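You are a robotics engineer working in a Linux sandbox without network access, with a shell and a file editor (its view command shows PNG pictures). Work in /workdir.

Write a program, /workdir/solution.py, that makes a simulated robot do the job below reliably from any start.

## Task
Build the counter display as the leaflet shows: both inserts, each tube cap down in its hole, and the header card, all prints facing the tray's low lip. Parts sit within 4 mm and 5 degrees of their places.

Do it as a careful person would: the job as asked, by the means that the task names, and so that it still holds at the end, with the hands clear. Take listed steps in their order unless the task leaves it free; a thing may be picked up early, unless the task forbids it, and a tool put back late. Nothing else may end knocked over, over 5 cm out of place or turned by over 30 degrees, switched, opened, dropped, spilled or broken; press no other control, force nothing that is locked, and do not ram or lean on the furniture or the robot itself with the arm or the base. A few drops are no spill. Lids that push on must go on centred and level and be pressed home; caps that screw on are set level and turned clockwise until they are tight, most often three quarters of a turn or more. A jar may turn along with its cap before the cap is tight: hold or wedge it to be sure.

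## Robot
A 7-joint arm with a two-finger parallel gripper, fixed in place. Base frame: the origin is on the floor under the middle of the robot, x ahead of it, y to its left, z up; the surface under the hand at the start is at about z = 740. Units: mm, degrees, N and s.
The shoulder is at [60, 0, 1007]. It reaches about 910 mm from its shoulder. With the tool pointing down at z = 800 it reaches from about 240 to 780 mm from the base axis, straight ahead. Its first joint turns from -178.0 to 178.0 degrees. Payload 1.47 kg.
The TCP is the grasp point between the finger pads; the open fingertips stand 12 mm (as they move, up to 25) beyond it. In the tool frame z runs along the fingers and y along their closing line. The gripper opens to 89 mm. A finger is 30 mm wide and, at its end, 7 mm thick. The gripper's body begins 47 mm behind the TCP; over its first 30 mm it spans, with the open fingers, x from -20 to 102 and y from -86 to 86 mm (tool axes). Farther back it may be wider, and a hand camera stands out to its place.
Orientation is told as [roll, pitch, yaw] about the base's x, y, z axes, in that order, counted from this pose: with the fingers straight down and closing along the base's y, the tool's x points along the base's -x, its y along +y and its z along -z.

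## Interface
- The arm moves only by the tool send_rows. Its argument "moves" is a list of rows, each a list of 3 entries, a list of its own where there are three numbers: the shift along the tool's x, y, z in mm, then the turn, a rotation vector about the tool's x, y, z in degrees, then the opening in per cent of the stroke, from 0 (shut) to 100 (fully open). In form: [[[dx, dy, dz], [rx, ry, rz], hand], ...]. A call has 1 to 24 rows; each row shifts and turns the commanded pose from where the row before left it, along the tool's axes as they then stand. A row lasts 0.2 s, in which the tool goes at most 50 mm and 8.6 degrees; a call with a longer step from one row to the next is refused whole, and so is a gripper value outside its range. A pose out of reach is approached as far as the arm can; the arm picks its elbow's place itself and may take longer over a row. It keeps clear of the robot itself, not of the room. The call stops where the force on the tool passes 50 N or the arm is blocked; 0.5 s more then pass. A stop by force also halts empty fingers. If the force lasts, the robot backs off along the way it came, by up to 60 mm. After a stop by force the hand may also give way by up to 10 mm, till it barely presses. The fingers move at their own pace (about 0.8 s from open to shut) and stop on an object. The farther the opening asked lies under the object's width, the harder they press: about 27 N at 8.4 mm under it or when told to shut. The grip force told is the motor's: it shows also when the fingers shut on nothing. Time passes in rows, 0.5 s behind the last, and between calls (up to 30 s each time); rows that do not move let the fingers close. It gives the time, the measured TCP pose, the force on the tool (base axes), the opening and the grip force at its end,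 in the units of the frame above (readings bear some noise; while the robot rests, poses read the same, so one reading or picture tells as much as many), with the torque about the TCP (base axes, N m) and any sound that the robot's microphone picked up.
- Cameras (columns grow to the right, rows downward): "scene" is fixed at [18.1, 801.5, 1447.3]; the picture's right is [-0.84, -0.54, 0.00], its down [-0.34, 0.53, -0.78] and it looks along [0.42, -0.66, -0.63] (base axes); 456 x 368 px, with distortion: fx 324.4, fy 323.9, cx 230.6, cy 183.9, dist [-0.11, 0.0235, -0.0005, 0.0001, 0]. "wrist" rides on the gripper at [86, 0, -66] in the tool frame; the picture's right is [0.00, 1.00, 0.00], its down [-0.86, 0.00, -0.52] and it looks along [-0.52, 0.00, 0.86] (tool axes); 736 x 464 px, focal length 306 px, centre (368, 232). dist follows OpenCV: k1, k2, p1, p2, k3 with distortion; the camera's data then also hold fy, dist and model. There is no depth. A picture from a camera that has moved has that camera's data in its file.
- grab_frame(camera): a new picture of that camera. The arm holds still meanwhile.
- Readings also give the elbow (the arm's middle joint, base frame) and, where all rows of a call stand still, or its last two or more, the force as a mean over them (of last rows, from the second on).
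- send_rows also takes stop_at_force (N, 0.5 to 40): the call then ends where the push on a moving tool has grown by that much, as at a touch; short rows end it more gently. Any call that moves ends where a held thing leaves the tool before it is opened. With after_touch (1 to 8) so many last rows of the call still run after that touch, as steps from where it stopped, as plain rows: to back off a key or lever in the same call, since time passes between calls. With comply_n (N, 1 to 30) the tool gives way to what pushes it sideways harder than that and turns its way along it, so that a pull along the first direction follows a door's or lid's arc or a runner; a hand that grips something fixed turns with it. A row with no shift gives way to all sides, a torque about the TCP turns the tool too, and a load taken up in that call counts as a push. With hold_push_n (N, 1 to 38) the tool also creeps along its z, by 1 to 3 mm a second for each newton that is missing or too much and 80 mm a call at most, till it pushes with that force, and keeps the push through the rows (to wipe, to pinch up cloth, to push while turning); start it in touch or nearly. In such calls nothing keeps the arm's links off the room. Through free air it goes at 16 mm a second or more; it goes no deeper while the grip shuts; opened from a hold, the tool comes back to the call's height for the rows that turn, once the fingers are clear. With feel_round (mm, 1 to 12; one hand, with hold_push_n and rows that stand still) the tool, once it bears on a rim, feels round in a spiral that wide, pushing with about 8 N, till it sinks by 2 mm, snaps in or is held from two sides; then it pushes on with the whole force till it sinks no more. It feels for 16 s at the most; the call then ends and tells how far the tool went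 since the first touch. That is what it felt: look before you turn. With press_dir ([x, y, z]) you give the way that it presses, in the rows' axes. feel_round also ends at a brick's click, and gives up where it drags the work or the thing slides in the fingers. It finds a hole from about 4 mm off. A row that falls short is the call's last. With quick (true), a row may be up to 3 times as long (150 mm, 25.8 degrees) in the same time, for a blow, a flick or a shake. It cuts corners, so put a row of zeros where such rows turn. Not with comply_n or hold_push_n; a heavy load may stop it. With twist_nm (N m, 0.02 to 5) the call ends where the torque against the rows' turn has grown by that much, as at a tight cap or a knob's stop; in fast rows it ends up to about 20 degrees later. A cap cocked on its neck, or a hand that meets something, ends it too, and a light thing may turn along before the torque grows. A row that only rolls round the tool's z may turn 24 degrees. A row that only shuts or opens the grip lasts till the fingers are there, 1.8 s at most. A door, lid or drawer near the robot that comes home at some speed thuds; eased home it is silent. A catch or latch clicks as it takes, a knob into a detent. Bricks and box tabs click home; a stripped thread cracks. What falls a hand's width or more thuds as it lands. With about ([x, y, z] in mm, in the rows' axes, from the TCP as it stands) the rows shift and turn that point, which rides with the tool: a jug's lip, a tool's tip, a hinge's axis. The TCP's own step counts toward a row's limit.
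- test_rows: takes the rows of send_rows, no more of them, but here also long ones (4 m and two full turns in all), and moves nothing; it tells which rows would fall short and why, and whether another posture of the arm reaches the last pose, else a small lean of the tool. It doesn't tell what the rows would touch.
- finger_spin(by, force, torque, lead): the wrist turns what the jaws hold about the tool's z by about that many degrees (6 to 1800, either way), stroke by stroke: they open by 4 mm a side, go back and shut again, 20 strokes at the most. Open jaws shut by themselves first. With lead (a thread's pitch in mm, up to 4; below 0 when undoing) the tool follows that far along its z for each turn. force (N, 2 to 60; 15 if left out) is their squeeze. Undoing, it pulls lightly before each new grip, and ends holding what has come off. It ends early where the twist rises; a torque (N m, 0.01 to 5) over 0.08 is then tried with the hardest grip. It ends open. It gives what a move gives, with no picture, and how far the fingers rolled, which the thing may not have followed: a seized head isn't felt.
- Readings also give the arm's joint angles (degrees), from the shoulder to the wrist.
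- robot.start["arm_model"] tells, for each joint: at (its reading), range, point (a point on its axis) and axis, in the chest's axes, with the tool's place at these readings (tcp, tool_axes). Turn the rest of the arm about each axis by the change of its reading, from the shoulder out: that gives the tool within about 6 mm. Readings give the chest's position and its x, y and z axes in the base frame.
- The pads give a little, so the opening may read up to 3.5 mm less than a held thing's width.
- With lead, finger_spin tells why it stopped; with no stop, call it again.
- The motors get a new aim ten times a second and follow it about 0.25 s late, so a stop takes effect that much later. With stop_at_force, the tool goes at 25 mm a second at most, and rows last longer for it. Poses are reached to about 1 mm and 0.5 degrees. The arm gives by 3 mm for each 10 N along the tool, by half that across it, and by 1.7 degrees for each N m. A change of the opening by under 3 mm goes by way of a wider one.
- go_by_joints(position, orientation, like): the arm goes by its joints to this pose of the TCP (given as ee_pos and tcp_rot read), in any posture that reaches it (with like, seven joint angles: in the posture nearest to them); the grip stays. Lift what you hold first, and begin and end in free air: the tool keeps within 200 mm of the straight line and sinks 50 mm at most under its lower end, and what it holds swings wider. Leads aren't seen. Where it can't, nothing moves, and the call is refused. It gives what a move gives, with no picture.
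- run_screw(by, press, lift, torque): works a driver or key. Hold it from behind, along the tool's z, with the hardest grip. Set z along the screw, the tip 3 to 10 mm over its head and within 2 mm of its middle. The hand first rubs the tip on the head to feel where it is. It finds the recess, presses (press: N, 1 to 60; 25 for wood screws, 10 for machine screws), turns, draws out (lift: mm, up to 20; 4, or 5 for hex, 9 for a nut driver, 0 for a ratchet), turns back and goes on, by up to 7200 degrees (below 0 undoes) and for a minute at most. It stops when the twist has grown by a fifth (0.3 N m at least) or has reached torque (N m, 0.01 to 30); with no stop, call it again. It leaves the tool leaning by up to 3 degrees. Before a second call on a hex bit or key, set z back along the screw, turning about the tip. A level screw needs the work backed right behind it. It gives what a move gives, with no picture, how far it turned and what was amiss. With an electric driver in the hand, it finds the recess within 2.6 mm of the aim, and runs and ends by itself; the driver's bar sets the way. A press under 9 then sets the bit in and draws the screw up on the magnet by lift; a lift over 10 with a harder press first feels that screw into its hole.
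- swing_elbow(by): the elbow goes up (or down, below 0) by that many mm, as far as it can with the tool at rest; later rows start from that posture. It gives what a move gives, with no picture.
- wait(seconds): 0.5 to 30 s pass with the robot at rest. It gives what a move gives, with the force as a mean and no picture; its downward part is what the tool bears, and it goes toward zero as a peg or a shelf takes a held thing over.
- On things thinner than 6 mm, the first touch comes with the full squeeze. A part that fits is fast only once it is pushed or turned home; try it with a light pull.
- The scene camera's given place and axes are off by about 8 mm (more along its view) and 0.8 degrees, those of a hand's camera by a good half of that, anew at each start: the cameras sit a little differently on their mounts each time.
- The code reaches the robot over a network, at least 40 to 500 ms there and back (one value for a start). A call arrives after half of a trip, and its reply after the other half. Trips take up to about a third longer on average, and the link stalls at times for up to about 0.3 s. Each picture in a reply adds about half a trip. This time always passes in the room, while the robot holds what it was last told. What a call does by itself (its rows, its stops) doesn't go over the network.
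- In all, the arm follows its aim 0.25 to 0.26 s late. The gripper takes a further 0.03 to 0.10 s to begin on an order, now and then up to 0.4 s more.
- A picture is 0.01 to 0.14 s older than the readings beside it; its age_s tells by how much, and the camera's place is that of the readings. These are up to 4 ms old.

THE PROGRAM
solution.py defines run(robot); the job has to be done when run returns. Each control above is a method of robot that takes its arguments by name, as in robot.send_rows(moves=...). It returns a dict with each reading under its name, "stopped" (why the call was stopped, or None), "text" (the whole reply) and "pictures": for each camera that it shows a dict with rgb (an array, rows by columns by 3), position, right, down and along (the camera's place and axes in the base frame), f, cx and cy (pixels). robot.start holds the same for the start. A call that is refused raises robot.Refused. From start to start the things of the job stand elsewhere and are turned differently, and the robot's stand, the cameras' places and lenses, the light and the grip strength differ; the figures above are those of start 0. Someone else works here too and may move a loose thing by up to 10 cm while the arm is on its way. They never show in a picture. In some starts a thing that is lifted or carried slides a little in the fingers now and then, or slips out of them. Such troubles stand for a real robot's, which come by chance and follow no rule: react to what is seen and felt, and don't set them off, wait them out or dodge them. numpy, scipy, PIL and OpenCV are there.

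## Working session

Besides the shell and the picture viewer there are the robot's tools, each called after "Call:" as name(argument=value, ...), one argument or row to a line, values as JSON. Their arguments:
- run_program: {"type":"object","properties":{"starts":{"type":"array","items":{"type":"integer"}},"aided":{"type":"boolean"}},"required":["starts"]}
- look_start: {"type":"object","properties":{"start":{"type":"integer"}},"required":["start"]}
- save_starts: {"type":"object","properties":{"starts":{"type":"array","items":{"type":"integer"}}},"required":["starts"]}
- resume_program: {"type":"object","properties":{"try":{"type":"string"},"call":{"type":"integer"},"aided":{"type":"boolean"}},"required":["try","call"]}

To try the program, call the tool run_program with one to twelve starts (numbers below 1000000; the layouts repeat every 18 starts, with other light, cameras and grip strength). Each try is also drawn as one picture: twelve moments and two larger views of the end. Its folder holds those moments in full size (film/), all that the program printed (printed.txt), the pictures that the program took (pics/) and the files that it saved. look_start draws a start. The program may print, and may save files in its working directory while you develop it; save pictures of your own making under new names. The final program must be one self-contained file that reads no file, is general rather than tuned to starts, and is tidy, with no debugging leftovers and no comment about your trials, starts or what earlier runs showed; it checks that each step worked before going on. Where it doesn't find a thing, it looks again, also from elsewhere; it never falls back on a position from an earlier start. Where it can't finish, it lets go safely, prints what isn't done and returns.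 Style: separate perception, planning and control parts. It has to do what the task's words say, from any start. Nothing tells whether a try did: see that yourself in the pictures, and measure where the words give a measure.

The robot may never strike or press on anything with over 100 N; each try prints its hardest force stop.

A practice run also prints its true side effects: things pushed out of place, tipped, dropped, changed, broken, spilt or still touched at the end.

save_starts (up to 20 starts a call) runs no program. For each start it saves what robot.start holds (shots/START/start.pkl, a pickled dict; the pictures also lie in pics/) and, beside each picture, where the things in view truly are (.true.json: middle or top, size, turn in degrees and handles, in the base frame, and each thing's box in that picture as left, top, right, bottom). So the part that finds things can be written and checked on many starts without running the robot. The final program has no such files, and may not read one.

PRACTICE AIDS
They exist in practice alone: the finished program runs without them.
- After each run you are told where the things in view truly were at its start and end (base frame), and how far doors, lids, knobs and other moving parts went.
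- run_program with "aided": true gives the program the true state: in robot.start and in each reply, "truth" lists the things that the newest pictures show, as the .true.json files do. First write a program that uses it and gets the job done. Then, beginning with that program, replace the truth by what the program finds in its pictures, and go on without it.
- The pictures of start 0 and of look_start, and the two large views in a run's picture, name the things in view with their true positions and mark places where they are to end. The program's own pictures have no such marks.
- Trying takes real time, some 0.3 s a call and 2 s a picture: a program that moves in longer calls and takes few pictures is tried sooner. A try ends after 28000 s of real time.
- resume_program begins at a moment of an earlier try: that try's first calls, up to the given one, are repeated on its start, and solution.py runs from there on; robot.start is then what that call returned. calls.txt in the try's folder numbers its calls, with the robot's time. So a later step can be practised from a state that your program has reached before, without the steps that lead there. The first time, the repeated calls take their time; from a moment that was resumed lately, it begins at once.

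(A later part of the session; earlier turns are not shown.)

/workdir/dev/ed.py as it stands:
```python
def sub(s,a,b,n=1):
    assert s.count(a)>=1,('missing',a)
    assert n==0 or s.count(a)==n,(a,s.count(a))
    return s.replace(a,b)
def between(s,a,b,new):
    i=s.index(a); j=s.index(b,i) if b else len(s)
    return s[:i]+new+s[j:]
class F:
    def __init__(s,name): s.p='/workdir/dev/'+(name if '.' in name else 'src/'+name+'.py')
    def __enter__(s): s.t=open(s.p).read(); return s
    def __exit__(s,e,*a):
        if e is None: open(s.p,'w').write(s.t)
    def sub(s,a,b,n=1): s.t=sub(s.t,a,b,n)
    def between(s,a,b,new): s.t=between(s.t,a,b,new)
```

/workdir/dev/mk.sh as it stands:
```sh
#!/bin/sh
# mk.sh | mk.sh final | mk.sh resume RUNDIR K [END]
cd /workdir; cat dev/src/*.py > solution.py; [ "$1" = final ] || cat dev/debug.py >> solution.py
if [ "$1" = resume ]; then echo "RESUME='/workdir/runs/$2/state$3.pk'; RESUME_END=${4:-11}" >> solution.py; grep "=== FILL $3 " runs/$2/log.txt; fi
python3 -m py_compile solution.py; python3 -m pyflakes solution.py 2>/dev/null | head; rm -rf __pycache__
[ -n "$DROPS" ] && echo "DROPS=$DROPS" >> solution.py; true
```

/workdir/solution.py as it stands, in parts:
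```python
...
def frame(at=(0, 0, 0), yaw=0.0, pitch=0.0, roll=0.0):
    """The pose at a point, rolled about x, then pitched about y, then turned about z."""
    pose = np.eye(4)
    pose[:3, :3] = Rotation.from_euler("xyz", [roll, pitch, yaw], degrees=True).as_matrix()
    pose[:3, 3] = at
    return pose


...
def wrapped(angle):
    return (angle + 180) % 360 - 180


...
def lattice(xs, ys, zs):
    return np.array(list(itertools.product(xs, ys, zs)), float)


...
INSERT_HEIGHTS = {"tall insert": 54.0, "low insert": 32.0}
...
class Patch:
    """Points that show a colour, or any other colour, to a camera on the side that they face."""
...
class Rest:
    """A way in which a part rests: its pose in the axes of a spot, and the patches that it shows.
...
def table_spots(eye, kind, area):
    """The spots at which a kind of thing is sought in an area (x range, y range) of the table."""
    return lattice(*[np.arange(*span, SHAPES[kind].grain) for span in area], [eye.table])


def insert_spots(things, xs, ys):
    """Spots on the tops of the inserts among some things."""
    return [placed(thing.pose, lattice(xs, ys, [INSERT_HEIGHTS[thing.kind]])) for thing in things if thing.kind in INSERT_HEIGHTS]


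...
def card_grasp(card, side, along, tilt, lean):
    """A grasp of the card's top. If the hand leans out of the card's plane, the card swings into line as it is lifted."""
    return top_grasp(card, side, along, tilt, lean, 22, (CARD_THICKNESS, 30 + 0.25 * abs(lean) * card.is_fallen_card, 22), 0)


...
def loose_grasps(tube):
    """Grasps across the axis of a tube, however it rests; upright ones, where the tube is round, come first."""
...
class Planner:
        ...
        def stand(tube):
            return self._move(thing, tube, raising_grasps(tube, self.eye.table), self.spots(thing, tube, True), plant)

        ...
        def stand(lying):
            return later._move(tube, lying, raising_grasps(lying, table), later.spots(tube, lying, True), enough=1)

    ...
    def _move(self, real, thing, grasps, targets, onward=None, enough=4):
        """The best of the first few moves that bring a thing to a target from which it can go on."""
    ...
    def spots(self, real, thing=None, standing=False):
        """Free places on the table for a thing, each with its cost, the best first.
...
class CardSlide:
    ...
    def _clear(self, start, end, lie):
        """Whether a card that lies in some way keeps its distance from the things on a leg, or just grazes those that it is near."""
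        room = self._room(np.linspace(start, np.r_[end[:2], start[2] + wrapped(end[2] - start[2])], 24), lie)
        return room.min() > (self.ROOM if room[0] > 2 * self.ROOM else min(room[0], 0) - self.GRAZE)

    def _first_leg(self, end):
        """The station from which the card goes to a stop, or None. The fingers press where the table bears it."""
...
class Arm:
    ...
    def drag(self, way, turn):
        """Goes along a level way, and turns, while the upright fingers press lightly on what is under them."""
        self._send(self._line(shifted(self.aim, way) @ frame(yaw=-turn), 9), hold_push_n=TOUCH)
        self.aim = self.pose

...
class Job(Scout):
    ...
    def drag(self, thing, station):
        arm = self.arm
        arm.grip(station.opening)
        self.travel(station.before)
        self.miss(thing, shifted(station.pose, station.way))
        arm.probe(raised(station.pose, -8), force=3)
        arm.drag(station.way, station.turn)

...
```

Call:
run_program(
  starts=[124,139,142,143,144,145,146,147],
  aided=true,
)

```text
start 124: the program ran to its end; ended at 1376 s after 846 calls; force stops 0; side effects: none; picture: runs/046_start124/film.png
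truly, at the start (base frame, mm): display tray middle [678.0, -25.0, 759.0], turned 3.0 degrees; tall display insert middle [671.0, 323.0, 767.0], turned -98.0 degrees; low display insert middle [573.0, 309.0, 756.0], turned -82.0 degrees; header card middle [684.0, -211.0, 848.0], turned -73.0 degrees; body cream travel tube middle [440.0, 426.0, 748.0], turned -66.0 degrees; body cream travel tube middle [432.0, -179.0, 748.0], turned -83.0 degrees; foot balm travel tube middle [431.0, 282.0, 748.0], turned -86.0 degrees; foot balm travel tube middle [547.0, -367.0, 748.0], turned -60.0 degrees; foot balm travel tube middle [473.0, -45.0, 748.0], turned -46.0 degrees; hand cream travel tube middle [459.0, 350.0, 748.0], turned -92.0 degrees; hand cream travel tube middle [562.0, -163.0, 748.0], turned -117.0 degrees; hand cream travel tube middle [563.0, 91.0, 748.0], turned -74.0 degrees; slotted block middle [687.0, -211.0, 757.0], turned -73.0 degrees
truly, at the end (base frame, mm): display tray middle [679.0, -24.0, 759.0], turned 3.0 degrees; tall display insert middle [679.0, 2.0, 771.0], turned -177.0 degrees; low display insert middle [681.0, -54.0, 760.0], turned -177.0 degrees; header card middle [675.0, 33.0, 844.0], turned 3.0 degrees; body cream travel tube middle [656.0, 1.0, 830.0], turned 3.0 degrees; body cream travel tube middle [609.0, -1.0, 830.0], turned 3.0 degrees; foot balm travel tube middle [750.0, 6.0, 830.0], turned 3.0 degrees; foot balm travel tube middle [611.0, -58.0, 808.0], turned 3.0 degrees; foot balm travel tube middle [702.0, 3.0, 830.0], turned 3.0 degrees; hand cream travel tube middle [752.0, -51.0, 808.0], turned 3.0 degrees; hand cream travel tube middle [705.0, -54.0, 808.0], turned 3.0 degrees; hand cream travel tube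 middle [657.0, -56.0, 808.0], turned 3.0 degrees; display leaflet middle [901.0, 223.0, 873.0], turned -88.0 degrees; slotted block middle [687.0, -211.0, 757.0], turned -73.0 degrees
[] troubles 7 finds 7 misfits 0
calls 846 pics 109 sim 1376 real 890 cpu 165  END card [1.9, 0.0, 1.0] rest [2.2, 0.0, 0.0]

start 139: the program ran to its end; ended at 1498 s after 946 calls; force stops 0; side effects: none; picture: runs/046_start139/film.png
truly, at the start (base frame, mm): display tray middle [624.0, 129.0, 759.0], turned 3.0 degrees; tall display insert middle [742.0, 459.0, 767.0], turned -89.0 degrees; low display insert middle [635.0, 450.0, 756.0], turned -94.0 degrees; header card middle [697.0, -146.0, 848.0], turned -129.0 degrees; body cream travel tube middle [514.0, 525.0, 748.0], turned -88.0 degrees; body cream travel tube middle [517.0, -86.0, 748.0], turned -102.0 degrees; foot balm travel tube middle [526.0, 372.0, 748.0], turned -91.0 degrees; foot balm travel tube middle [510.0, -282.0, 748.0], turned -66.0 degrees; foot balm travel tube middle [573.0, 17.0, 748.0], turned -83.0 degrees; hand cream travel tube middle [511.0, 450.0, 748.0], turned -83.0 degrees; hand cream travel tube middle [519.0, -180.0, 748.0], turned -96.0 degrees; hand cream travel tube middle [573.0, 242.0, 748.0], turned -80.0 degrees
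truly, at the end (base frame, mm): display tray middle [625.0, 130.0, 759.0], turned 3.0 degrees; tall display insert middle [624.0, 155.0, 771.0], turned -177.0 degrees; low display insert middle [628.0, 98.0, 760.0], turned 4.0 degrees; header card middle [620.0, 188.0, 844.0], turned 4.0 degrees; body cream travel tube middle [602.0, 154.0, 830.0], turned 3.0 degrees; body cream travel tube middle [555.0, 151.0, 830.0], turned 3.0 degrees; foot balm travel tube middle [695.0, 160.0, 830.0], turned 3.0 degrees; foot balm travel tube middle [558.0, 94.0, 808.0], turned 4.0 degrees; foot balm travel tube middle [649.0, 157.0, 830.0], turned 3.0 degrees; hand cream travel tube middle [699.0, 103.0, 808.0], turned 4.0 degrees; hand cream travel tube middle [652.0, 99.0, 808.0], turned 4.0 degrees; hand cream travel tube middle [604.0, 96.0, 808.0], turned 4.0 degrees; display leaflet middle [916.0, 317.0, 873.0], turned -90.0 degrees
[] troubles 7 finds 7 misfits 8
calls 946 pics 119 sim 1498 real 983 cpu 192  END card [2.0, 1.0, 0.0] rest [2.2, 1.0, 0.0]

start 142: the program ran to its end; ended at 1299 s after 815 calls; force stops 0; side effects: none; picture: runs/046_start142/film.png
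truly, at the start (base frame, mm): display tray middle [678.0, -25.0, 759.0], turned 3.0 degrees; tall display insert middle [671.0, 322.0, 767.0], turned -98.0 degrees; low display insert middle [573.0, 308.0, 756.0], turned -83.0 degrees; header card middle [684.0, -212.0, 848.0], turned -73.0 degrees; body cream travel tube middle [440.0, 425.0, 748.0], turned -66.0 degrees; body cream travel tube middle [432.0, -179.0, 748.0], turned -83.0 degrees; foot balm travel tube middle [432.0, 282.0, 748.0], turned -86.0 degrees; foot balm travel tube middle [547.0, -367.0, 748.0], turned -60.0 degrees; foot balm travel tube middle [473.0, -45.0, 748.0], turned -46.0 degrees; hand cream travel tube middle [460.0, 350.0, 748.0], turned -92.0 degrees; hand cream travel tube middle [562.0, -163.0, 748.0], turned -117.0 degrees; hand cream travel tube middle [563.0, 91.0, 748.0], turned -74.0 degrees; slotted block middle [687.0, -211.0, 757.0], turned -73.0 degrees
truly, at the end (base frame, mm): display tray middle [680.0, -24.0, 759.0], turned 3.0 degrees; tall display insert middle [680.0, 2.0, 771.0], turned -177.0 degrees; low display insert middle [683.0, -55.0, 760.0], turned -177.0 degrees; header card middle [675.0, 35.0, 844.0], turned 4.0 degrees; body cream travel tube middle [656.0, 1.0, 830.0], turned 3.0 degrees; body cream travel tube middle [610.0, -1.0, 830.0], turned 3.0 degrees; foot balm travel tube middle [751.0, 7.0, 830.0], turned 4.0 degrees; foot balm travel tube middle [614.0, -60.0, 808.0], turned 3.0 degrees; foot balm travel tube middle [703.0, 4.0, 830.0], turned 3.0 degrees; hand cream travel tube middle [755.0, -51.0, 808.0], turned 3.0 degrees; hand cream travel tube middle [659.0, -56.0, 808.0], turned 3.0 degrees; hand cream travel tube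 middle [707.0, -53.0, 808.0], turned 3.0 degrees; display leaflet middle [901.0, 223.0, 873.0], turned -88.0 degrees; slotted block middle [687.0, -211.0, 757.0], turned -73.0 degrees
[] troubles 6 finds 8 misfits 0
calls 815 pics 107 sim 1299 real 847 cpu 146  END card [2.0, 1.0, 0.0] rest [3.0, 1.0, 0.0]

start 143: the program ran to its end; ended at 1128 s after 740 calls; force stops 0; side effects: none; picture: runs/046_start143/film.png
truly, at the start (base frame, mm): display tray middle [532.0, 38.0, 759.0], turned -10.0 degrees; tall display insert middle [703.0, 347.0, 767.0], turned -111.0 degrees; low display insert middle [749.0, 72.0, 756.0], turned 103.0 degrees; header card middle [722.0, -269.0, 848.0], turned -55.0 degrees; body cream travel tube middle [437.0, 436.0, 748.0], turned -83.0 degrees; body cream travel tube middle [456.0, -178.0, 748.0], turned -95.0 degrees; foot balm travel tube middle [553.0, 284.0, 748.0], turned -87.0 degrees; foot balm travel tube middle [438.0, -346.0, 748.0], turned -101.0 degrees; foot balm travel tube middle [429.0, -104.0, 748.0], turned -86.0 degrees; hand cream travel tube middle [432.0, 318.0, 748.0], turned -80.0 degrees; hand cream travel tube middle [571.0, -288.0, 748.0], turned -113.0 degrees; hand cream travel tube middle [572.0, 208.0, 748.0], turned -87.0 degrees; slotted block middle [724.0, -267.0, 757.0], turned -55.0 degrees
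truly, at the end (base frame, mm): display tray middle [526.0, 40.0, 759.0], turned -8.0 degrees; tall display insert middle [531.0, 65.0, 771.0], turned -8.0 degrees; low display insert middle [522.0, 8.0, 760.0], turned 172.0 degrees; header card middle [535.0, 97.0, 844.0], turned -8.0 degrees; body cream travel tube middle [507.0, 68.0, 830.0], turned -8.0 degrees; body cream travel tube middle [461.0, 74.0, 830.0], turned -8.0 degrees; foot balm travel tube middle [601.0, 56.0, 830.0], turned -8.0 degrees; foot balm travel tube middle [452.0, 17.0, 808.0], turned -8.0 degrees; foot balm travel tube middle [554.0, 62.0, 830.0], turned -8.0 degrees; hand cream travel tube middle [593.0, 0.0, 808.0], turned -8.0 degrees; hand cream travel tube middle [547.0, 5.0, 808.0], turned -8.0 degrees; hand cream travel tube middle [500.0, 11.0, 808.0], turned -8.0 degrees
[] troubles 4 finds 4 misfits 1
calls 740 pics 94 sim 1128 real 753 cpu 133  END card [1.4, 0.0, 0.0] rest [2.2, 0.0, 0.0]

start 144: the program ran to its end; ended at 1130 s after 667 calls; force stops 0; side effects: none; picture: runs/046_start144/film.png
truly, at the start (base frame, mm): display tray middle [526.0, 145.0, 759.0], turned 89.0 degrees; tall display insert middle [532.0, 418.0, 767.0], turned 97.0 degrees; low display insert middle [425.0, 373.0, 756.0], turned -92.0 degrees; header card middle [622.0, -160.0, 848.0], turned -130.0 degrees; body cream travel tube middle [368.0, 531.0, 748.0], turned -82.0 degrees; body cream travel tube middle [312.0, -141.0, 748.0], turned -85.0 degrees; foot balm travel tube middle [309.0, 340.0, 748.0], turned -90.0 degrees; foot balm travel tube middle [406.0, -322.0, 748.0], turned -64.0 degrees; foot balm travel tube middle [370.0, -8.0, 748.0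], turned -85.0 degrees; hand cream travel tube middle [321.0, 442.0, 748.0], turned -92.0 degrees; hand cream travel tube middle [323.0, -220.0, 748.0], turned -78.0 degrees; hand cream travel tube middle [288.0, 200.0, 748.0], turned -103.0 degrees; slotted block middle [624.0, -162.0, 757.0], turned -130.0 degrees
truly, at the end (base frame, mm): display tray middle [526.0, 145.0, 759.0], turned 88.0 degrees; tall display insert middle [500.0, 145.0, 771.0], turned 88.0 degrees; low display insert middle [556.0, 145.0, 760.0], turned -92.0 degrees; header card middle [469.0, 146.0, 844.0], turned 89.0 degrees; body cream travel tube middle [499.0, 122.0, 830.0], turned 88.0 degrees; body cream travel tube middle [498.0, 74.0, 830.0], turned 89.0 degrees; foot balm travel tube middle [503.0, 216.0, 830.0], turned 89.0 degrees; foot balm travel tube middle [554.0, 73.0, 808.0], turned 88.0 degrees; foot balm travel tube middle [501.0, 170.0, 830.0], turned 88.0 degrees; hand cream travel tube middle [557.0, 169.0, 808.0], turned 89.0 degrees; hand cream travel tube middle [558.0, 216.0, 808.0], turned 88.0 degrees; hand cream travel tube middle [554.0, 121.0, 808.0], turned 89.0 degrees; display leaflet middle [749.0, 293.0, 873.0], turned -81.0 degrees
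[] troubles 3 finds 4 misfits 0
calls 667 pics 86 sim 1130 real 767 cpu 141  END card [2.0, 1.0, 1.0] rest [2.4, 1.0, 0.0]

start 145: the program ran to its end; ended at 1483 s after 858 calls; force stops 0; side effects: none; picture: runs/046_start145/film.png
truly, at the start (base frame, mm): display tray middle [490.0, 58.0, 759.0], turned -180.0 degrees; tall display insert middle [679.0, 194.0, 767.0], turned -177.0 degrees; low display insert middle [650.0, 477.0, 756.0], turned -45.0 degrees; header card middle [776.0, -182.0, 848.0], turned -109.0 degrees; body cream travel tube middle [445.0, 466.0, 748.0], turned -97.0 degrees; body cream travel tube middle [534.0, -137.0, 748.0], turned -81.0 degrees; foot balm travel tube middle [463.0, 342.0, 748.0], turned -87.0 degrees; foot balm travel tube middle [563.0, -285.0, 748.0], turned -90.0 degrees; foot balm travel tube middle [521.0, -57.0, 748.0], turned -85.0 degrees; hand cream travel tube middle [587.0, 295.0, 748.0], turned -128.0 degrees; hand cream travel tube middle [443.0, -231.0, 748.0], turned -119.0 degrees; hand cream travel tube middle [456.0, 261.0, 748.0], turned -63.0 degrees
truly, at the end (base frame, mm): display tray middle [491.0, 57.0, 759.0], turned -180.0 degrees; tall display insert middle [492.0, 31.0, 771.0], turned -180.0 degrees; low display insert middle [492.0, 87.0, 760.0], turned 0.0 degrees; header card middle [490.0, 1.0, 844.0], turned -180.0 degrees; body cream travel tube middle [563.0, 32.0, 830.0], turned -180.0 degrees; body cream travel tube middle [515.0, 31.0, 830.0], turned -180.0 degrees; foot balm travel tube middle [469.0, 31.0, 830.0], turned -180.0 degrees; foot balm travel tube middle [564.0, 87.0, 808.0], turned -180.0 degrees; foot balm travel tube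 middle [422.0, 30.0, 830.0], turned -180.0 degrees; hand cream travel tube middle [470.0, 88.0, 808.0], turned -180.0 degrees; hand cream travel tube middle [516.0, 87.0, 808.0], turned 180.0 degrees; hand cream travel tube middle [422.0, 87.0, 808.0], turned -180.0 degrees
[] troubles 8 finds 9 misfits 2
calls 858 pics 120 sim 1483 real 901 cpu 141  END card [2.9, 0.0, 2.0] rest [2.8, 0.0, 0.0]

start 146: the program ran to its end; ended at 1400 s after 779 calls; force stops 0; side effects: none; picture: runs/046_start146/film.png
truly, at the start (base frame, mm): display tray middle [635.0, 79.0, 759.0], turned 100.0 degrees; tall display insert middle [730.0, 349.0, 767.0], turned 101.0 degrees; low display insert middle [606.0, 310.0, 756.0], turned -74.0 degrees; header card middle [594.0, -248.0, 848.0], turned -99.0 degrees; body cream travel tube middle [543.0, 479.0, 748.0], turned -89.0 degrees; body cream travel tube middle [434.0, -193.0, 748.0], turned -97.0 degrees; foot balm travel tube middle [437.0, 269.0, 748.0], turned -92.0 degrees; foot balm travel tube middle [440.0, -358.0, 748.0], turned -120.0 degrees; foot balm travel tube middle [441.0, -76.0, 748.0], turned -103.0 degrees; hand cream travel tube middle [464.0, 331.0, 748.0], turned -91.0 degrees; hand cream travel tube middle [482.0, -265.0, 748.0], turned -97.0 degrees; hand cream travel tube middle [458.0, 150.0, 748.0], turned -60.0 degrees
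truly, at the end (base frame, mm): display tray middle [635.0, 79.0, 759.0], turned 100.0 degrees; tall display insert middle [610.0, 74.0, 771.0], turned -80.0 degrees; low display insert middle [665.0, 84.0, 760.0], turned -80.0 degrees; header card middle [577.0, 70.0, 844.0], turned 100.0 degrees; body cream travel tube middle [622.0, 4.0, 830.0], turned 100.0 degrees; body cream travel tube middle [614.0, 51.0, 830.0], turned 100.0 degrees; foot balm travel tube middle [606.0, 98.0, 830.0], turned 100.0 degrees; foot balm travel tube middle [677.0, 13.0, 808.0], turned 100.0 degrees; foot balm travel tube middle [598.0, 144.0, 830.0], turned 100.0 degrees; hand cream travel tube middle [661.0, 106.0, 808.0], turned 100.0 degrees; hand cream travel tube middle [668.0, 60.0, 808.0], turned 100.0 degrees; hand cream travel tube middle [652.0, 154.0, 808.0], turned 100.0 degrees
[] troubles 5 finds 5 misfits 0
calls 779 pics 101 sim 1400 real 848 cpu 139  END card [1.2, 0.0, 0.0] rest [2.2, 0.0, 0.0]

start 147: the program ran to its end; ended at 1494 s after 767 calls; force stops 0; side effects: none; picture: runs/046_start147/film.png
truly, at the start (base frame, mm): display tray middle [622.0, 218.0, 759.0], turned -79.0 degrees; tall display insert middle [711.0, 469.0, 767.0], turned -69.0 degrees; low display insert middle [572.0, 551.0, 756.0], turned 73.0 degrees; header card middle [753.0, -16.0, 848.0], turned -101.0 degrees; body cream travel tube middle [446.0, 608.0, 748.0], turned -98.0 degrees; body cream travel tube middle [496.0, -30.0, 748.0], turned -84.0 degrees; foot balm travel tube middle [430.0, 430.0, 748.0], turned -105.0 degrees; foot balm travel tube middle [472.0, -212.0, 748.0], turned -100.0 degrees; foot balm travel tube middle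 [500.0, 49.0, 748.0], turned -103.0 degrees; hand cream travel tube middle [429.0, 507.0, 748.0], turned -76.0 degrees; hand cream travel tube middle [443.0, -111.0, 748.0], turned -72.0 degrees; hand cream travel tube middle [434.0, 312.0, 748.0], turned -61.0 degrees
truly, at the end (base frame, mm): display tray middle [623.0, 218.0, 759.0], turned -79.0 degrees; tall display insert middle [649.0, 224.0, 771.0], turned 101.0 degrees; low display insert middle [593.0, 213.0, 760.0], turned -78.0 degrees; header card middle [681.0, 231.0, 844.0], turned -79.0 degrees; body cream travel tube middle [635.0, 293.0, 830.0], turned -78.0 degrees; body cream travel tube middle [644.0, 247.0, 830.0], turned -79.0 degrees; foot balm travel tube middle [654.0, 201.0, 830.0], turned -79.0 degrees; foot balm travel tube middle [579.0, 283.0, 808.0], turned -78.0 degrees; foot balm travel tube middle [663.0, 155.0, 830.0], turned -79.0 degrees; hand cream travel tube middle [588.0, 236.0, 808.0], turned -78.0 degrees; hand cream travel tube middle [599.0, 191.0, 808.0], turned -78.0 degrees; hand cream travel tube middle [607.0, 144.0, 808.0], turned -78.0 degrees; display leaflet middle [937.0, 300.0, 873.0], turned -95.0 degrees; slotted block middle [756.0, -16.0, 757.0], turned -101.0 degrees
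[] troubles 3 finds 4 misfits 0
calls 767 pics 100 sim 1494 real 862 cpu 131  END card [1.8, 0.0, 0.0] rest [2.9, 1.0, 0.0]
```

```bash
cd /workdir; for s in 139 143; do echo "## $s"; grep -E "FILL (0|1|10) |TROUBLE|CARDDROP|fell|DRAG|enter False|dips False|bottoms False|take card|hold.*w 2\.|hold.*w 3\.|confirm False|display p.*True.*moved \[ *-?[3-9]" runs/046_start$s/log.txt | cut -c1-165 | uniq -f2 | head -48; done
```

```text
## 139
  45    73 === FILL 0 tall insert [ 0.  25.3  4. ]
  96   145 === FILL 1 low insert [  0.  -31.2   4. ]
 576   814   TROUBLE the arm was stopped
 641   916 === FILL 10 card [ 0.  58.7  4. ]
 641   916 take card upright [ 696.9 -144.9  848.3] -> built [620.9 188.1 844.4] top cost 10/0/12
 652   933   hold p073 True 0.95 [ 0.1  0.2  0.   0.1  0.  -0. ] err [ 0.1  0.4  0.  -0.3] tilt 2 w 3.0
 655   939 === CARDDROP 12 28 [ 613.3   50.1 1142.4]
 657   940   fell [([526.0, -109.0, 741.0], 10.0, 90)] block [ 699.4 -146.9  757.4] tray [624.6 129.6 759.4]
 657   940   TROUBLE the arm was stopped
 725  1049 DRAG card [ 525.8 -109.5  742.2] hd 10 at [ 525.8 -109.5  763. ] way [ -37.3 -169.1    0. ] turn -52
 730  1064   TROUBLE there is no room to take it
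 748  1095 take card askew [ 491.6 -271.6  741.8] -> built [621.3 188.3 844.4] top cost 228/17/69
 761  1138   hold p089 True 0.84 [ 47.3  -1.8  25.4  -0.6 -16.    0.1] err [  5.5 -27.9  11.2 -13.9] tilt 60 w 2.9
 769  1159   hold p090 True 0.57 [-52.6   4.5  -9.3   1.4  15.9  -0.1] err [ 0.3 -0.9  4.8 -0.3] tilt 16 w 3.3
 769  1159   TROUBLE the way of the card has changed
 777  1170   hold p091 True 0.74 [-6.1 -2.  -1.2 -0.6  1.9 -0. ] err [-4.1 -0.4  3.8  0.4] tilt 1 w 2.8
 779  1173   dips False [-0.4 -0.2 24. ] n 2 [-0.7, -0.6, 0.7] [-0.01, 0.07, 0.01]
 779  1173   enter False at [-11.4   0.3  59.8] [-0.7, -0.6, 0.7] [-0.01, 0.07, 0.01]
 783  1176   hold p092 True 0.70 [ 5.2 -0.3  3.  -0.1 -1.7  0. ] err [-1.6 -0.1  6.3  0.5] tilt 1 w 2.8
 785  1179   dips False [ 0.1 -0.8 24.8] n 2 [0.2, -0.1, 1.6] [0.02, 0.06, 0.01]
 785  1179   enter False at [-9.9  0.3 60.8] [0.2, -0.1, 1.6] [0.02, 0.06, 0.01]
 789  1182   hold p093 True 0.75 [-0. -0. -2. -0.  0.  0.] err [-1.3  0.5  4.8  0.5] tilt 1 w 2.8
 791  1184   dips False [ 1.4 -0.4 22.5] n 2 [-0.1, -0.7, 0.4] [-0.06, 0.03, 0.02]
 791  1184   enter False at [-8.6  0.2 58.7] [-0.1, -0.7, 0.4] [-0.06, 0.03, 0.02]
 795  1187   hold p094 True 0.75 [-0.8  0.1  0.3  0.   0.2  0. ] err [-0.9  0.5  5.2  0.5] tilt 1 w 2.8
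 797  1190   dips False [ 1.2  0.3 23. ] n 2 [-0.4, 0.1, 1.1] [-0.04, 0.0, 0.0]
 797  1190   enter False at [-8.4  0.5 59.4] [-0.4, 0.1, 1.1] [-0.04, 0.0, 0.0]
 801  1192   hold p095 True 0.78 [-2.4 -0.   0.4 -0.   0.8  0. ] err [-1.7 -0.1  6.   0.5] tilt 1 w 2.8
 803  1195   dips False [ 0.4 -0.2 24.5] n 2 [0.1, 0.5, 1.2] [-0.02, 0.04, 0.02]
 803  1195   enter False at [-10.5  -0.3  60.5] [0.1, 0.5, 1.2] [-0.02, 0.04, 0.02]
 807  1198   hold p096 True 0.75 [ 0.8 -0.   0.3 -0.  -0.3  0. ] err [-1.9  0.3  6.7  0.6] tilt 1 w 2.8
 809  1201   dips False [ 0.2  0.2 24.6] n 2 [0.5, 1.0, 1.5] [-0.04, 0.01, -0.02]
 809  1201   enter False at [-10.1   0.3  60.7] [0.5, 1.0, 1.5] [-0.04, 0.01, -0.02]
 813  1203   hold p097 True 0.77 [-0.9  0.  -0.3  0.   0.3  0. ] err [-1.3  0.8  5.7  0.6] tilt 1 w 2.8
 815  1206   dips False [-0.7 -0.5 24.5] n 2 [0.0, -0.1, 1.6] [-0.05, 0.05, 0.0]
 815  1206   enter False at [-11.4   0.4  60.2] [0.0, -0.1, 1.6] [-0.05, 0.05, 0.0]
 819  1209   hold p098 True 0.70 [-1.1  0.   3.5  0.   0.4 -0. ] err [-2.2  0.2  9.5  0.7] tilt 1 w 2.8
 821  1212   dips False [ 0.  -0.1 28.6] n 2 [-0.3, 0.2, 0.2] [0.01, 0.08, 0.04]
 821  1212   enter False at [-13.3  -0.4  63.9] [-0.3, 0.2, 0.2] [0.01, 0.08, 0.04]
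 821  1212   TROUBLE it does not go in
 865  1296 DRAG card [ 512.5 -255.1  741. ] hd 120 at [ 512.5 -255.1  761.8] way [ 19.7 -67.2   0. ] turn -16
 870  1330   TROUBLE there is no room to take it
 888  1359 DRAG card [ 533.1 -321.   740.6] hd 106 at [ 533.1 -321.   761.4] way [-72.7   6.6   0. ] turn -16
 892  1390   TROUBLE there is no room to take it
 910  1420 take card askew [ 462.4 -315.   740.5] -> built [621.7 187.5 844.4] top cost 190/5/37
 923  1461   hold p116 True 0.87 [-0.1  0.2  0.   0.1  0.  -0. ] err [-2.1 -0.5  0.8 -0.7] tilt 60 w 2.9
 931  1478   hold p117 True 0.98 [ 3.4 -0.  -2.2 -0.  -1.   0.1] err [ 0.3  0.5  2.6 -0.5] tilt 1 w 2.9
## 143
  45    74 === FILL 0 tall insert [ 0.  25.3  4. ]
  74   110 === FILL 1 low insert [  0.  -31.2   4. ]
 149   210   bottoms False 15.4
 149   210   enter False at [ 0.4 -0.5 15.4] [-0.3, -0.4, -0.6] [0.03, 0.01, 0.0]
 507   692 === FILL 10 card [ 0.  58.7  4. ]
 507   692 take card upright [ 721.8 -268.   848.1] -> built [543.4  97.5 844.2] top cost 40/0/32
 519   710   hold p061 True 0.92 [-0.6  0.5  0.   0.2  0.   0. ] err [-0.5  0.1 -0.2 -0.3] tilt 2 w 2.7
 522   716 === CARDDROP 14 21 [ 493.8  106.  1105. ]
 524   717   fell [([744.0, 102.0, 741.0], -83.0, 90)] block [ 724.2 -266.4  757.2] tray [533.2  39.7 759.2]
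 524   717   TROUBLE the arm was stopped
 544   749   confirm False None
 560   775 DRAG card [745.1 102.4 740.5] hd -83 at [745.1 102.4 761.3] way [-96.8 147.1   0. ] turn 42
 565   806   TROUBLE there is no room to take it
 588   861   display p076 True (np.int64(203), np.float64(0.77)) moved [-6.1  0.1] [ 0.5 -0.1  0.2 -0.2] [ 1.8 -0.5  0.2 -0.3] [ 2.3 -0.5  0.2  0.1]
 643   922 DRAG card [654.4 248.2 740.2] hd -42 at [654.4 248.2 761. ] way [-218.1   93.6    0. ] turn 64
 649   939   TROUBLE there is no room to take it
 667   968 DRAG card [441.7 344.4 740.6] hd 17 at [441.7 344.4 761.4] way [-41.9 158.1   0. ] turn 44
 671  1007   TROUBLE there is no room to take it
 690  1039 take card askew [402.1 502.2 740.4] -> built [535.1  97.5 844.2] top cost 190/4/70
 703  1085   hold p091 True 0.89 [ 0.2 -0.2  0.  -0.   0.   0. ] err [-1.8  1.2  1.   0. ] tilt 60 w 2.7
 709  1094   hold p092 True 0.95 [-0.9  0.2 -0.3  0.1  0.3 -0.1] err [-0.5 -0.1  2.4 -0.1] tilt 1 w 2.7
```

```bash
cd /workdir && rm -rf dev/src_v8 && cp -r dev/src dev/src_v8 && dev/mk.sh final && wc -l solution.py && awk 'length>130{print FILENAME":"FNR": "length": "$0}' dev/src/*.py | cut -c1-220; echo ---; grep -nEi "truth|debug|pickle|open\(|trial|earlier run|start [0-9]|todo|print\(" solution.py | cut -c1-160; python3 - <<'E'
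import ast,re
src=open('/workdir/solution.py').read(); t=ast.parse(src)
names=[n.name for n in ast.walk(t) if isinstance(n,(ast.FunctionDef,ast.ClassDef))]
names+=[x.id for n in t.body if isinstance(n,ast.Assign) for tg in n.targets for x in ast.walk(tg) if isinstance(x,ast.Name)]
print('unused',[n for n in set(names) if len(re.findall(r'\b'+n+r'\b',src))<2])
E
```

```text
2440 solution.py
dev/src/b_parts.py:146: 131:              "askew": Rest(frame(pitch=90) @ frame((0, 0, -90)), [crimp, Patch("white", lattice([0], [0], (4, 12))), neck, *aloft],
dev/src/d_stock.py:4: 131: PARTS = collections.Counter(["card", "tray", *INSERT_HEIGHTS, *[colour + " tube" for row in TUBE_ROWS.values() for colour in row]])
dev/src/d_stock.py:26: 132:     return np.vstack([table_spots(eye, kind, area), *insert_spots(others if perched else [], range(-90, 91, 5), range(-25, 26, 5))])
dev/src/d_stock.py:86: 132:     """Whether a tube is in the hole in which it should stand. An empty hole is far darker than the insert's top, and no greener."""
dev/src/e_plan.py:401: 133:         """The first move on a thing's way to one of its goals, or None where there is no way. A card without goals is laid aside."""
dev/src/e_plan.py:412: 138:             return self._move(thing, thing, grasps, self.spots(thing)) or self._move(thing, thing, loose_grasps(thing), self.spots(thing))
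dev/src/e_plan.py:554: 132:                     for _, way in sorted(drags, key=lambda drag: -drag[0]) for height in (35, 12, 65) for turn in (0, 180, 90, -90))
dev/src/e_plan.py:558: 134:         """The station from which shut fingers, pressed on an insert that is caught on a rim, slide it off into its place; or None."""
dev/src/e_plan.py:663: 137:             lengths, turns = np.linalg.norm(stops[:, None, :2] - stops[:, :2], axis=-1), np.abs(wrapped(stops[:, None, 2] - stops[:, 2]))
dev/src/e_plan.py:666: 137:             path = cheapest_path(costs, lambda a, b: self._first_leg(stops[b]) if a == 0 else self._clear(stops[a], stops[b], self.flat))
dev/src/e_plan.py:693: 138:             if all(self.planner.scooping(self.card, lying, card_grasp(lying, side, 45, 0, lean)) for side, lean in ((0, 30), (180, -30))):
dev/src/e_plan.py:697: 133:         """Whether a card that lies in some way keeps its distance from the things on a leg, or just grazes those that it is near."""
dev/src/e_plan.py:709: 131:                 tracks = ([planner.touch_station(point + share * (there - point), yaw + share * turn, self.OPENING, without=[card])
dev/src/h_job.py:168: 134:         """Straightens the tubes that dropped parts may have hit, before the card is in the way and once it no longer lies on them."""
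---
706:            def misfit(trial):
707:                pose = nudged(thing, trial @ axes, pivot)
731:        def posed(trial):
732:            return [nudged(thing, np.r_[x, y, 0, 0, 0, yaw]) for thing, (x, y, yaw) in zip(things, trial[6:].reshape(-1, 3))]
738:            def misfit(trial):
739:                cameras = {view: view.given @ twisted(trial) for view in views}
740:                poses = dict(zip(things, posed(trial)))
1982:                thing.rest = thing.rest if self.find_print(thing) else "askew"
1997:    def find_print(self, tube):
2439:        print(f"Stopped: {reason}. Not done: {', '.join(job.undone())}.")
unused ['run']
```

```bash
cd /workdir && cp solution.py /tmp/before.py && python3 - <<'E'
exec(open('/workdir/dev/ed.py').read())
with F('b_parts') as f:
    f.sub('''             "askew": Rest(frame(pitch=90) @ frame((0, 0, -90)), [crimp, Patch("white", lattice([0], [0], (4, 12))), neck, *aloft],
''','''             "askew": Rest(frame(pitch=90) @ frame((0, 0, -90)),
                           [crimp, Patch("white", lattice([0], [0], (4, 12))), neck, *aloft],
''')
with F('d_stock') as f:
    f.sub('''PARTS = collections.Counter(["card", "tray", *INSERT_HEIGHTS, *[colour''','''PARTS = collections.Counter(["card", "tray", *INSERT_HEIGHTS,
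                             *[colour''')
    f.sub('''    return np.vstack([table_spots(eye, kind, area), *insert_spots(others if perched''','''    return np.vstack([table_spots(eye, kind, area),
                      *insert_spots(others if perched''')
    f.sub("Whether a tube is in the hole in which it should stand. An empty hole","Whether a tube is in its hole. An empty hole")
with F('e_plan') as f:
    f.sub("The first move on a thing's way to one of its goals, or None where there is no way. A card","The first move on a thing's way to one of its goals, or None. A card")
    f.sub('''            return self._move(thing, thing, grasps, self.spots(thing)) or self._move(thing, thing, loose_grasps(thing), self.spots(thing))
''','''            return (self._move(thing, thing, grasps, self.spots(thing))
                    or self._move(thing, thing, loose_grasps(thing), self.spots(thing)))
''')
    f.sub('''key=lambda drag: -drag[0]) for height in (35, 12, 65) for turn''','''key=lambda drag: -drag[0])
                    for height in (35, 12, 65) for turn''')
    f.sub("The station from which shut fingers, pressed on an insert that is caught on a rim, slide it off into its place; or None.","The station from which shut fingers slide an insert that is caught on a rim off into its place; or None.")
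    f.sub('''            lengths, turns = np.linalg.norm(stops[:, None, :2] - stops[:, :2], axis=-1), np.abs(wrapped(stops[:, None, 2] - stops[:, 2]))
''','''            lengths = np.linalg.norm(stops[:, None, :2] - stops[:, :2], axis=-1)
            turns = np.abs(wrapped(stops[:, None, 2] - stops[:, 2]))
''')
    f.sub('''lambda a, b: self._first_leg(stops[b]) if a == 0 else self._clear(''','''lambda a, b: self._first_leg(stops[b]) if a == 0
                                 else self._clear(''')
    f.sub('''card_grasp(lying, side, 45, 0, lean)) for side, lean in''','''card_grasp(lying, side, 45, 0, lean))
                   for side, lean in''')
    f.sub("Whether a card that lies in some way keeps its distance from the things on a leg, or just grazes those that it is near.","Whether a card that lies in some way keeps clear of the things on a leg, or just grazes those that it is near.")
    f.sub('''yaw + share * turn, self.OPENING, without=[card])
''','''yaw + share * turn, self.OPENING,
                                                 without=[card])
''')
with F('h_job') as f:
    f.sub("Straightens the tubes that dropped parts may have hit, before the card is in the way and once it no longer lies on them.","Straightens the tubes that dropped parts may have hit, once the card no longer lies on them.")
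E
dev/mk.sh final && python3 - <<'E'
import ast
def norm(p):
    t=ast.parse(open(p).read())
    for n in ast.walk(t):
        if isinstance(n,(ast.FunctionDef,ast.ClassDef,ast.Module)) and ast.get_docstring(n): n.body=n.body[1:] or [ast.Pass()]
    return ast.unparse(t).split('\n')
import difflib
print('\n'.join(l[:170] for l in difflib.unified_diff(norm('/tmp/before.py'),norm('/workdir/solution.py'),n=0,lineterm='')))
E
cp solution.py dev/final_v8.py; rm -rf dev/src_v8; cp -r dev/src dev/src_v8; md5sum solution.py; awk 'length>130' solution.py | wc -l
```

```text
--- 
+++ 
@@ -1168 +1168,2 @@
-            lengths, turns = (np.linalg.norm(stops[:, None, :2] - stops[:, :2], axis=-1), np.abs(wrapped(stops[:, None, 2] - stops[:, 2])))
+            lengths = np.linalg.norm(stops[:, None, :2] - stops[:, :2], axis=-1)
+            turns = np.abs(wrapped(stops[:, None, 2] - stops[:, 2]))
042cd2753698fbf189f0af26d6231834  solution.py
0
```

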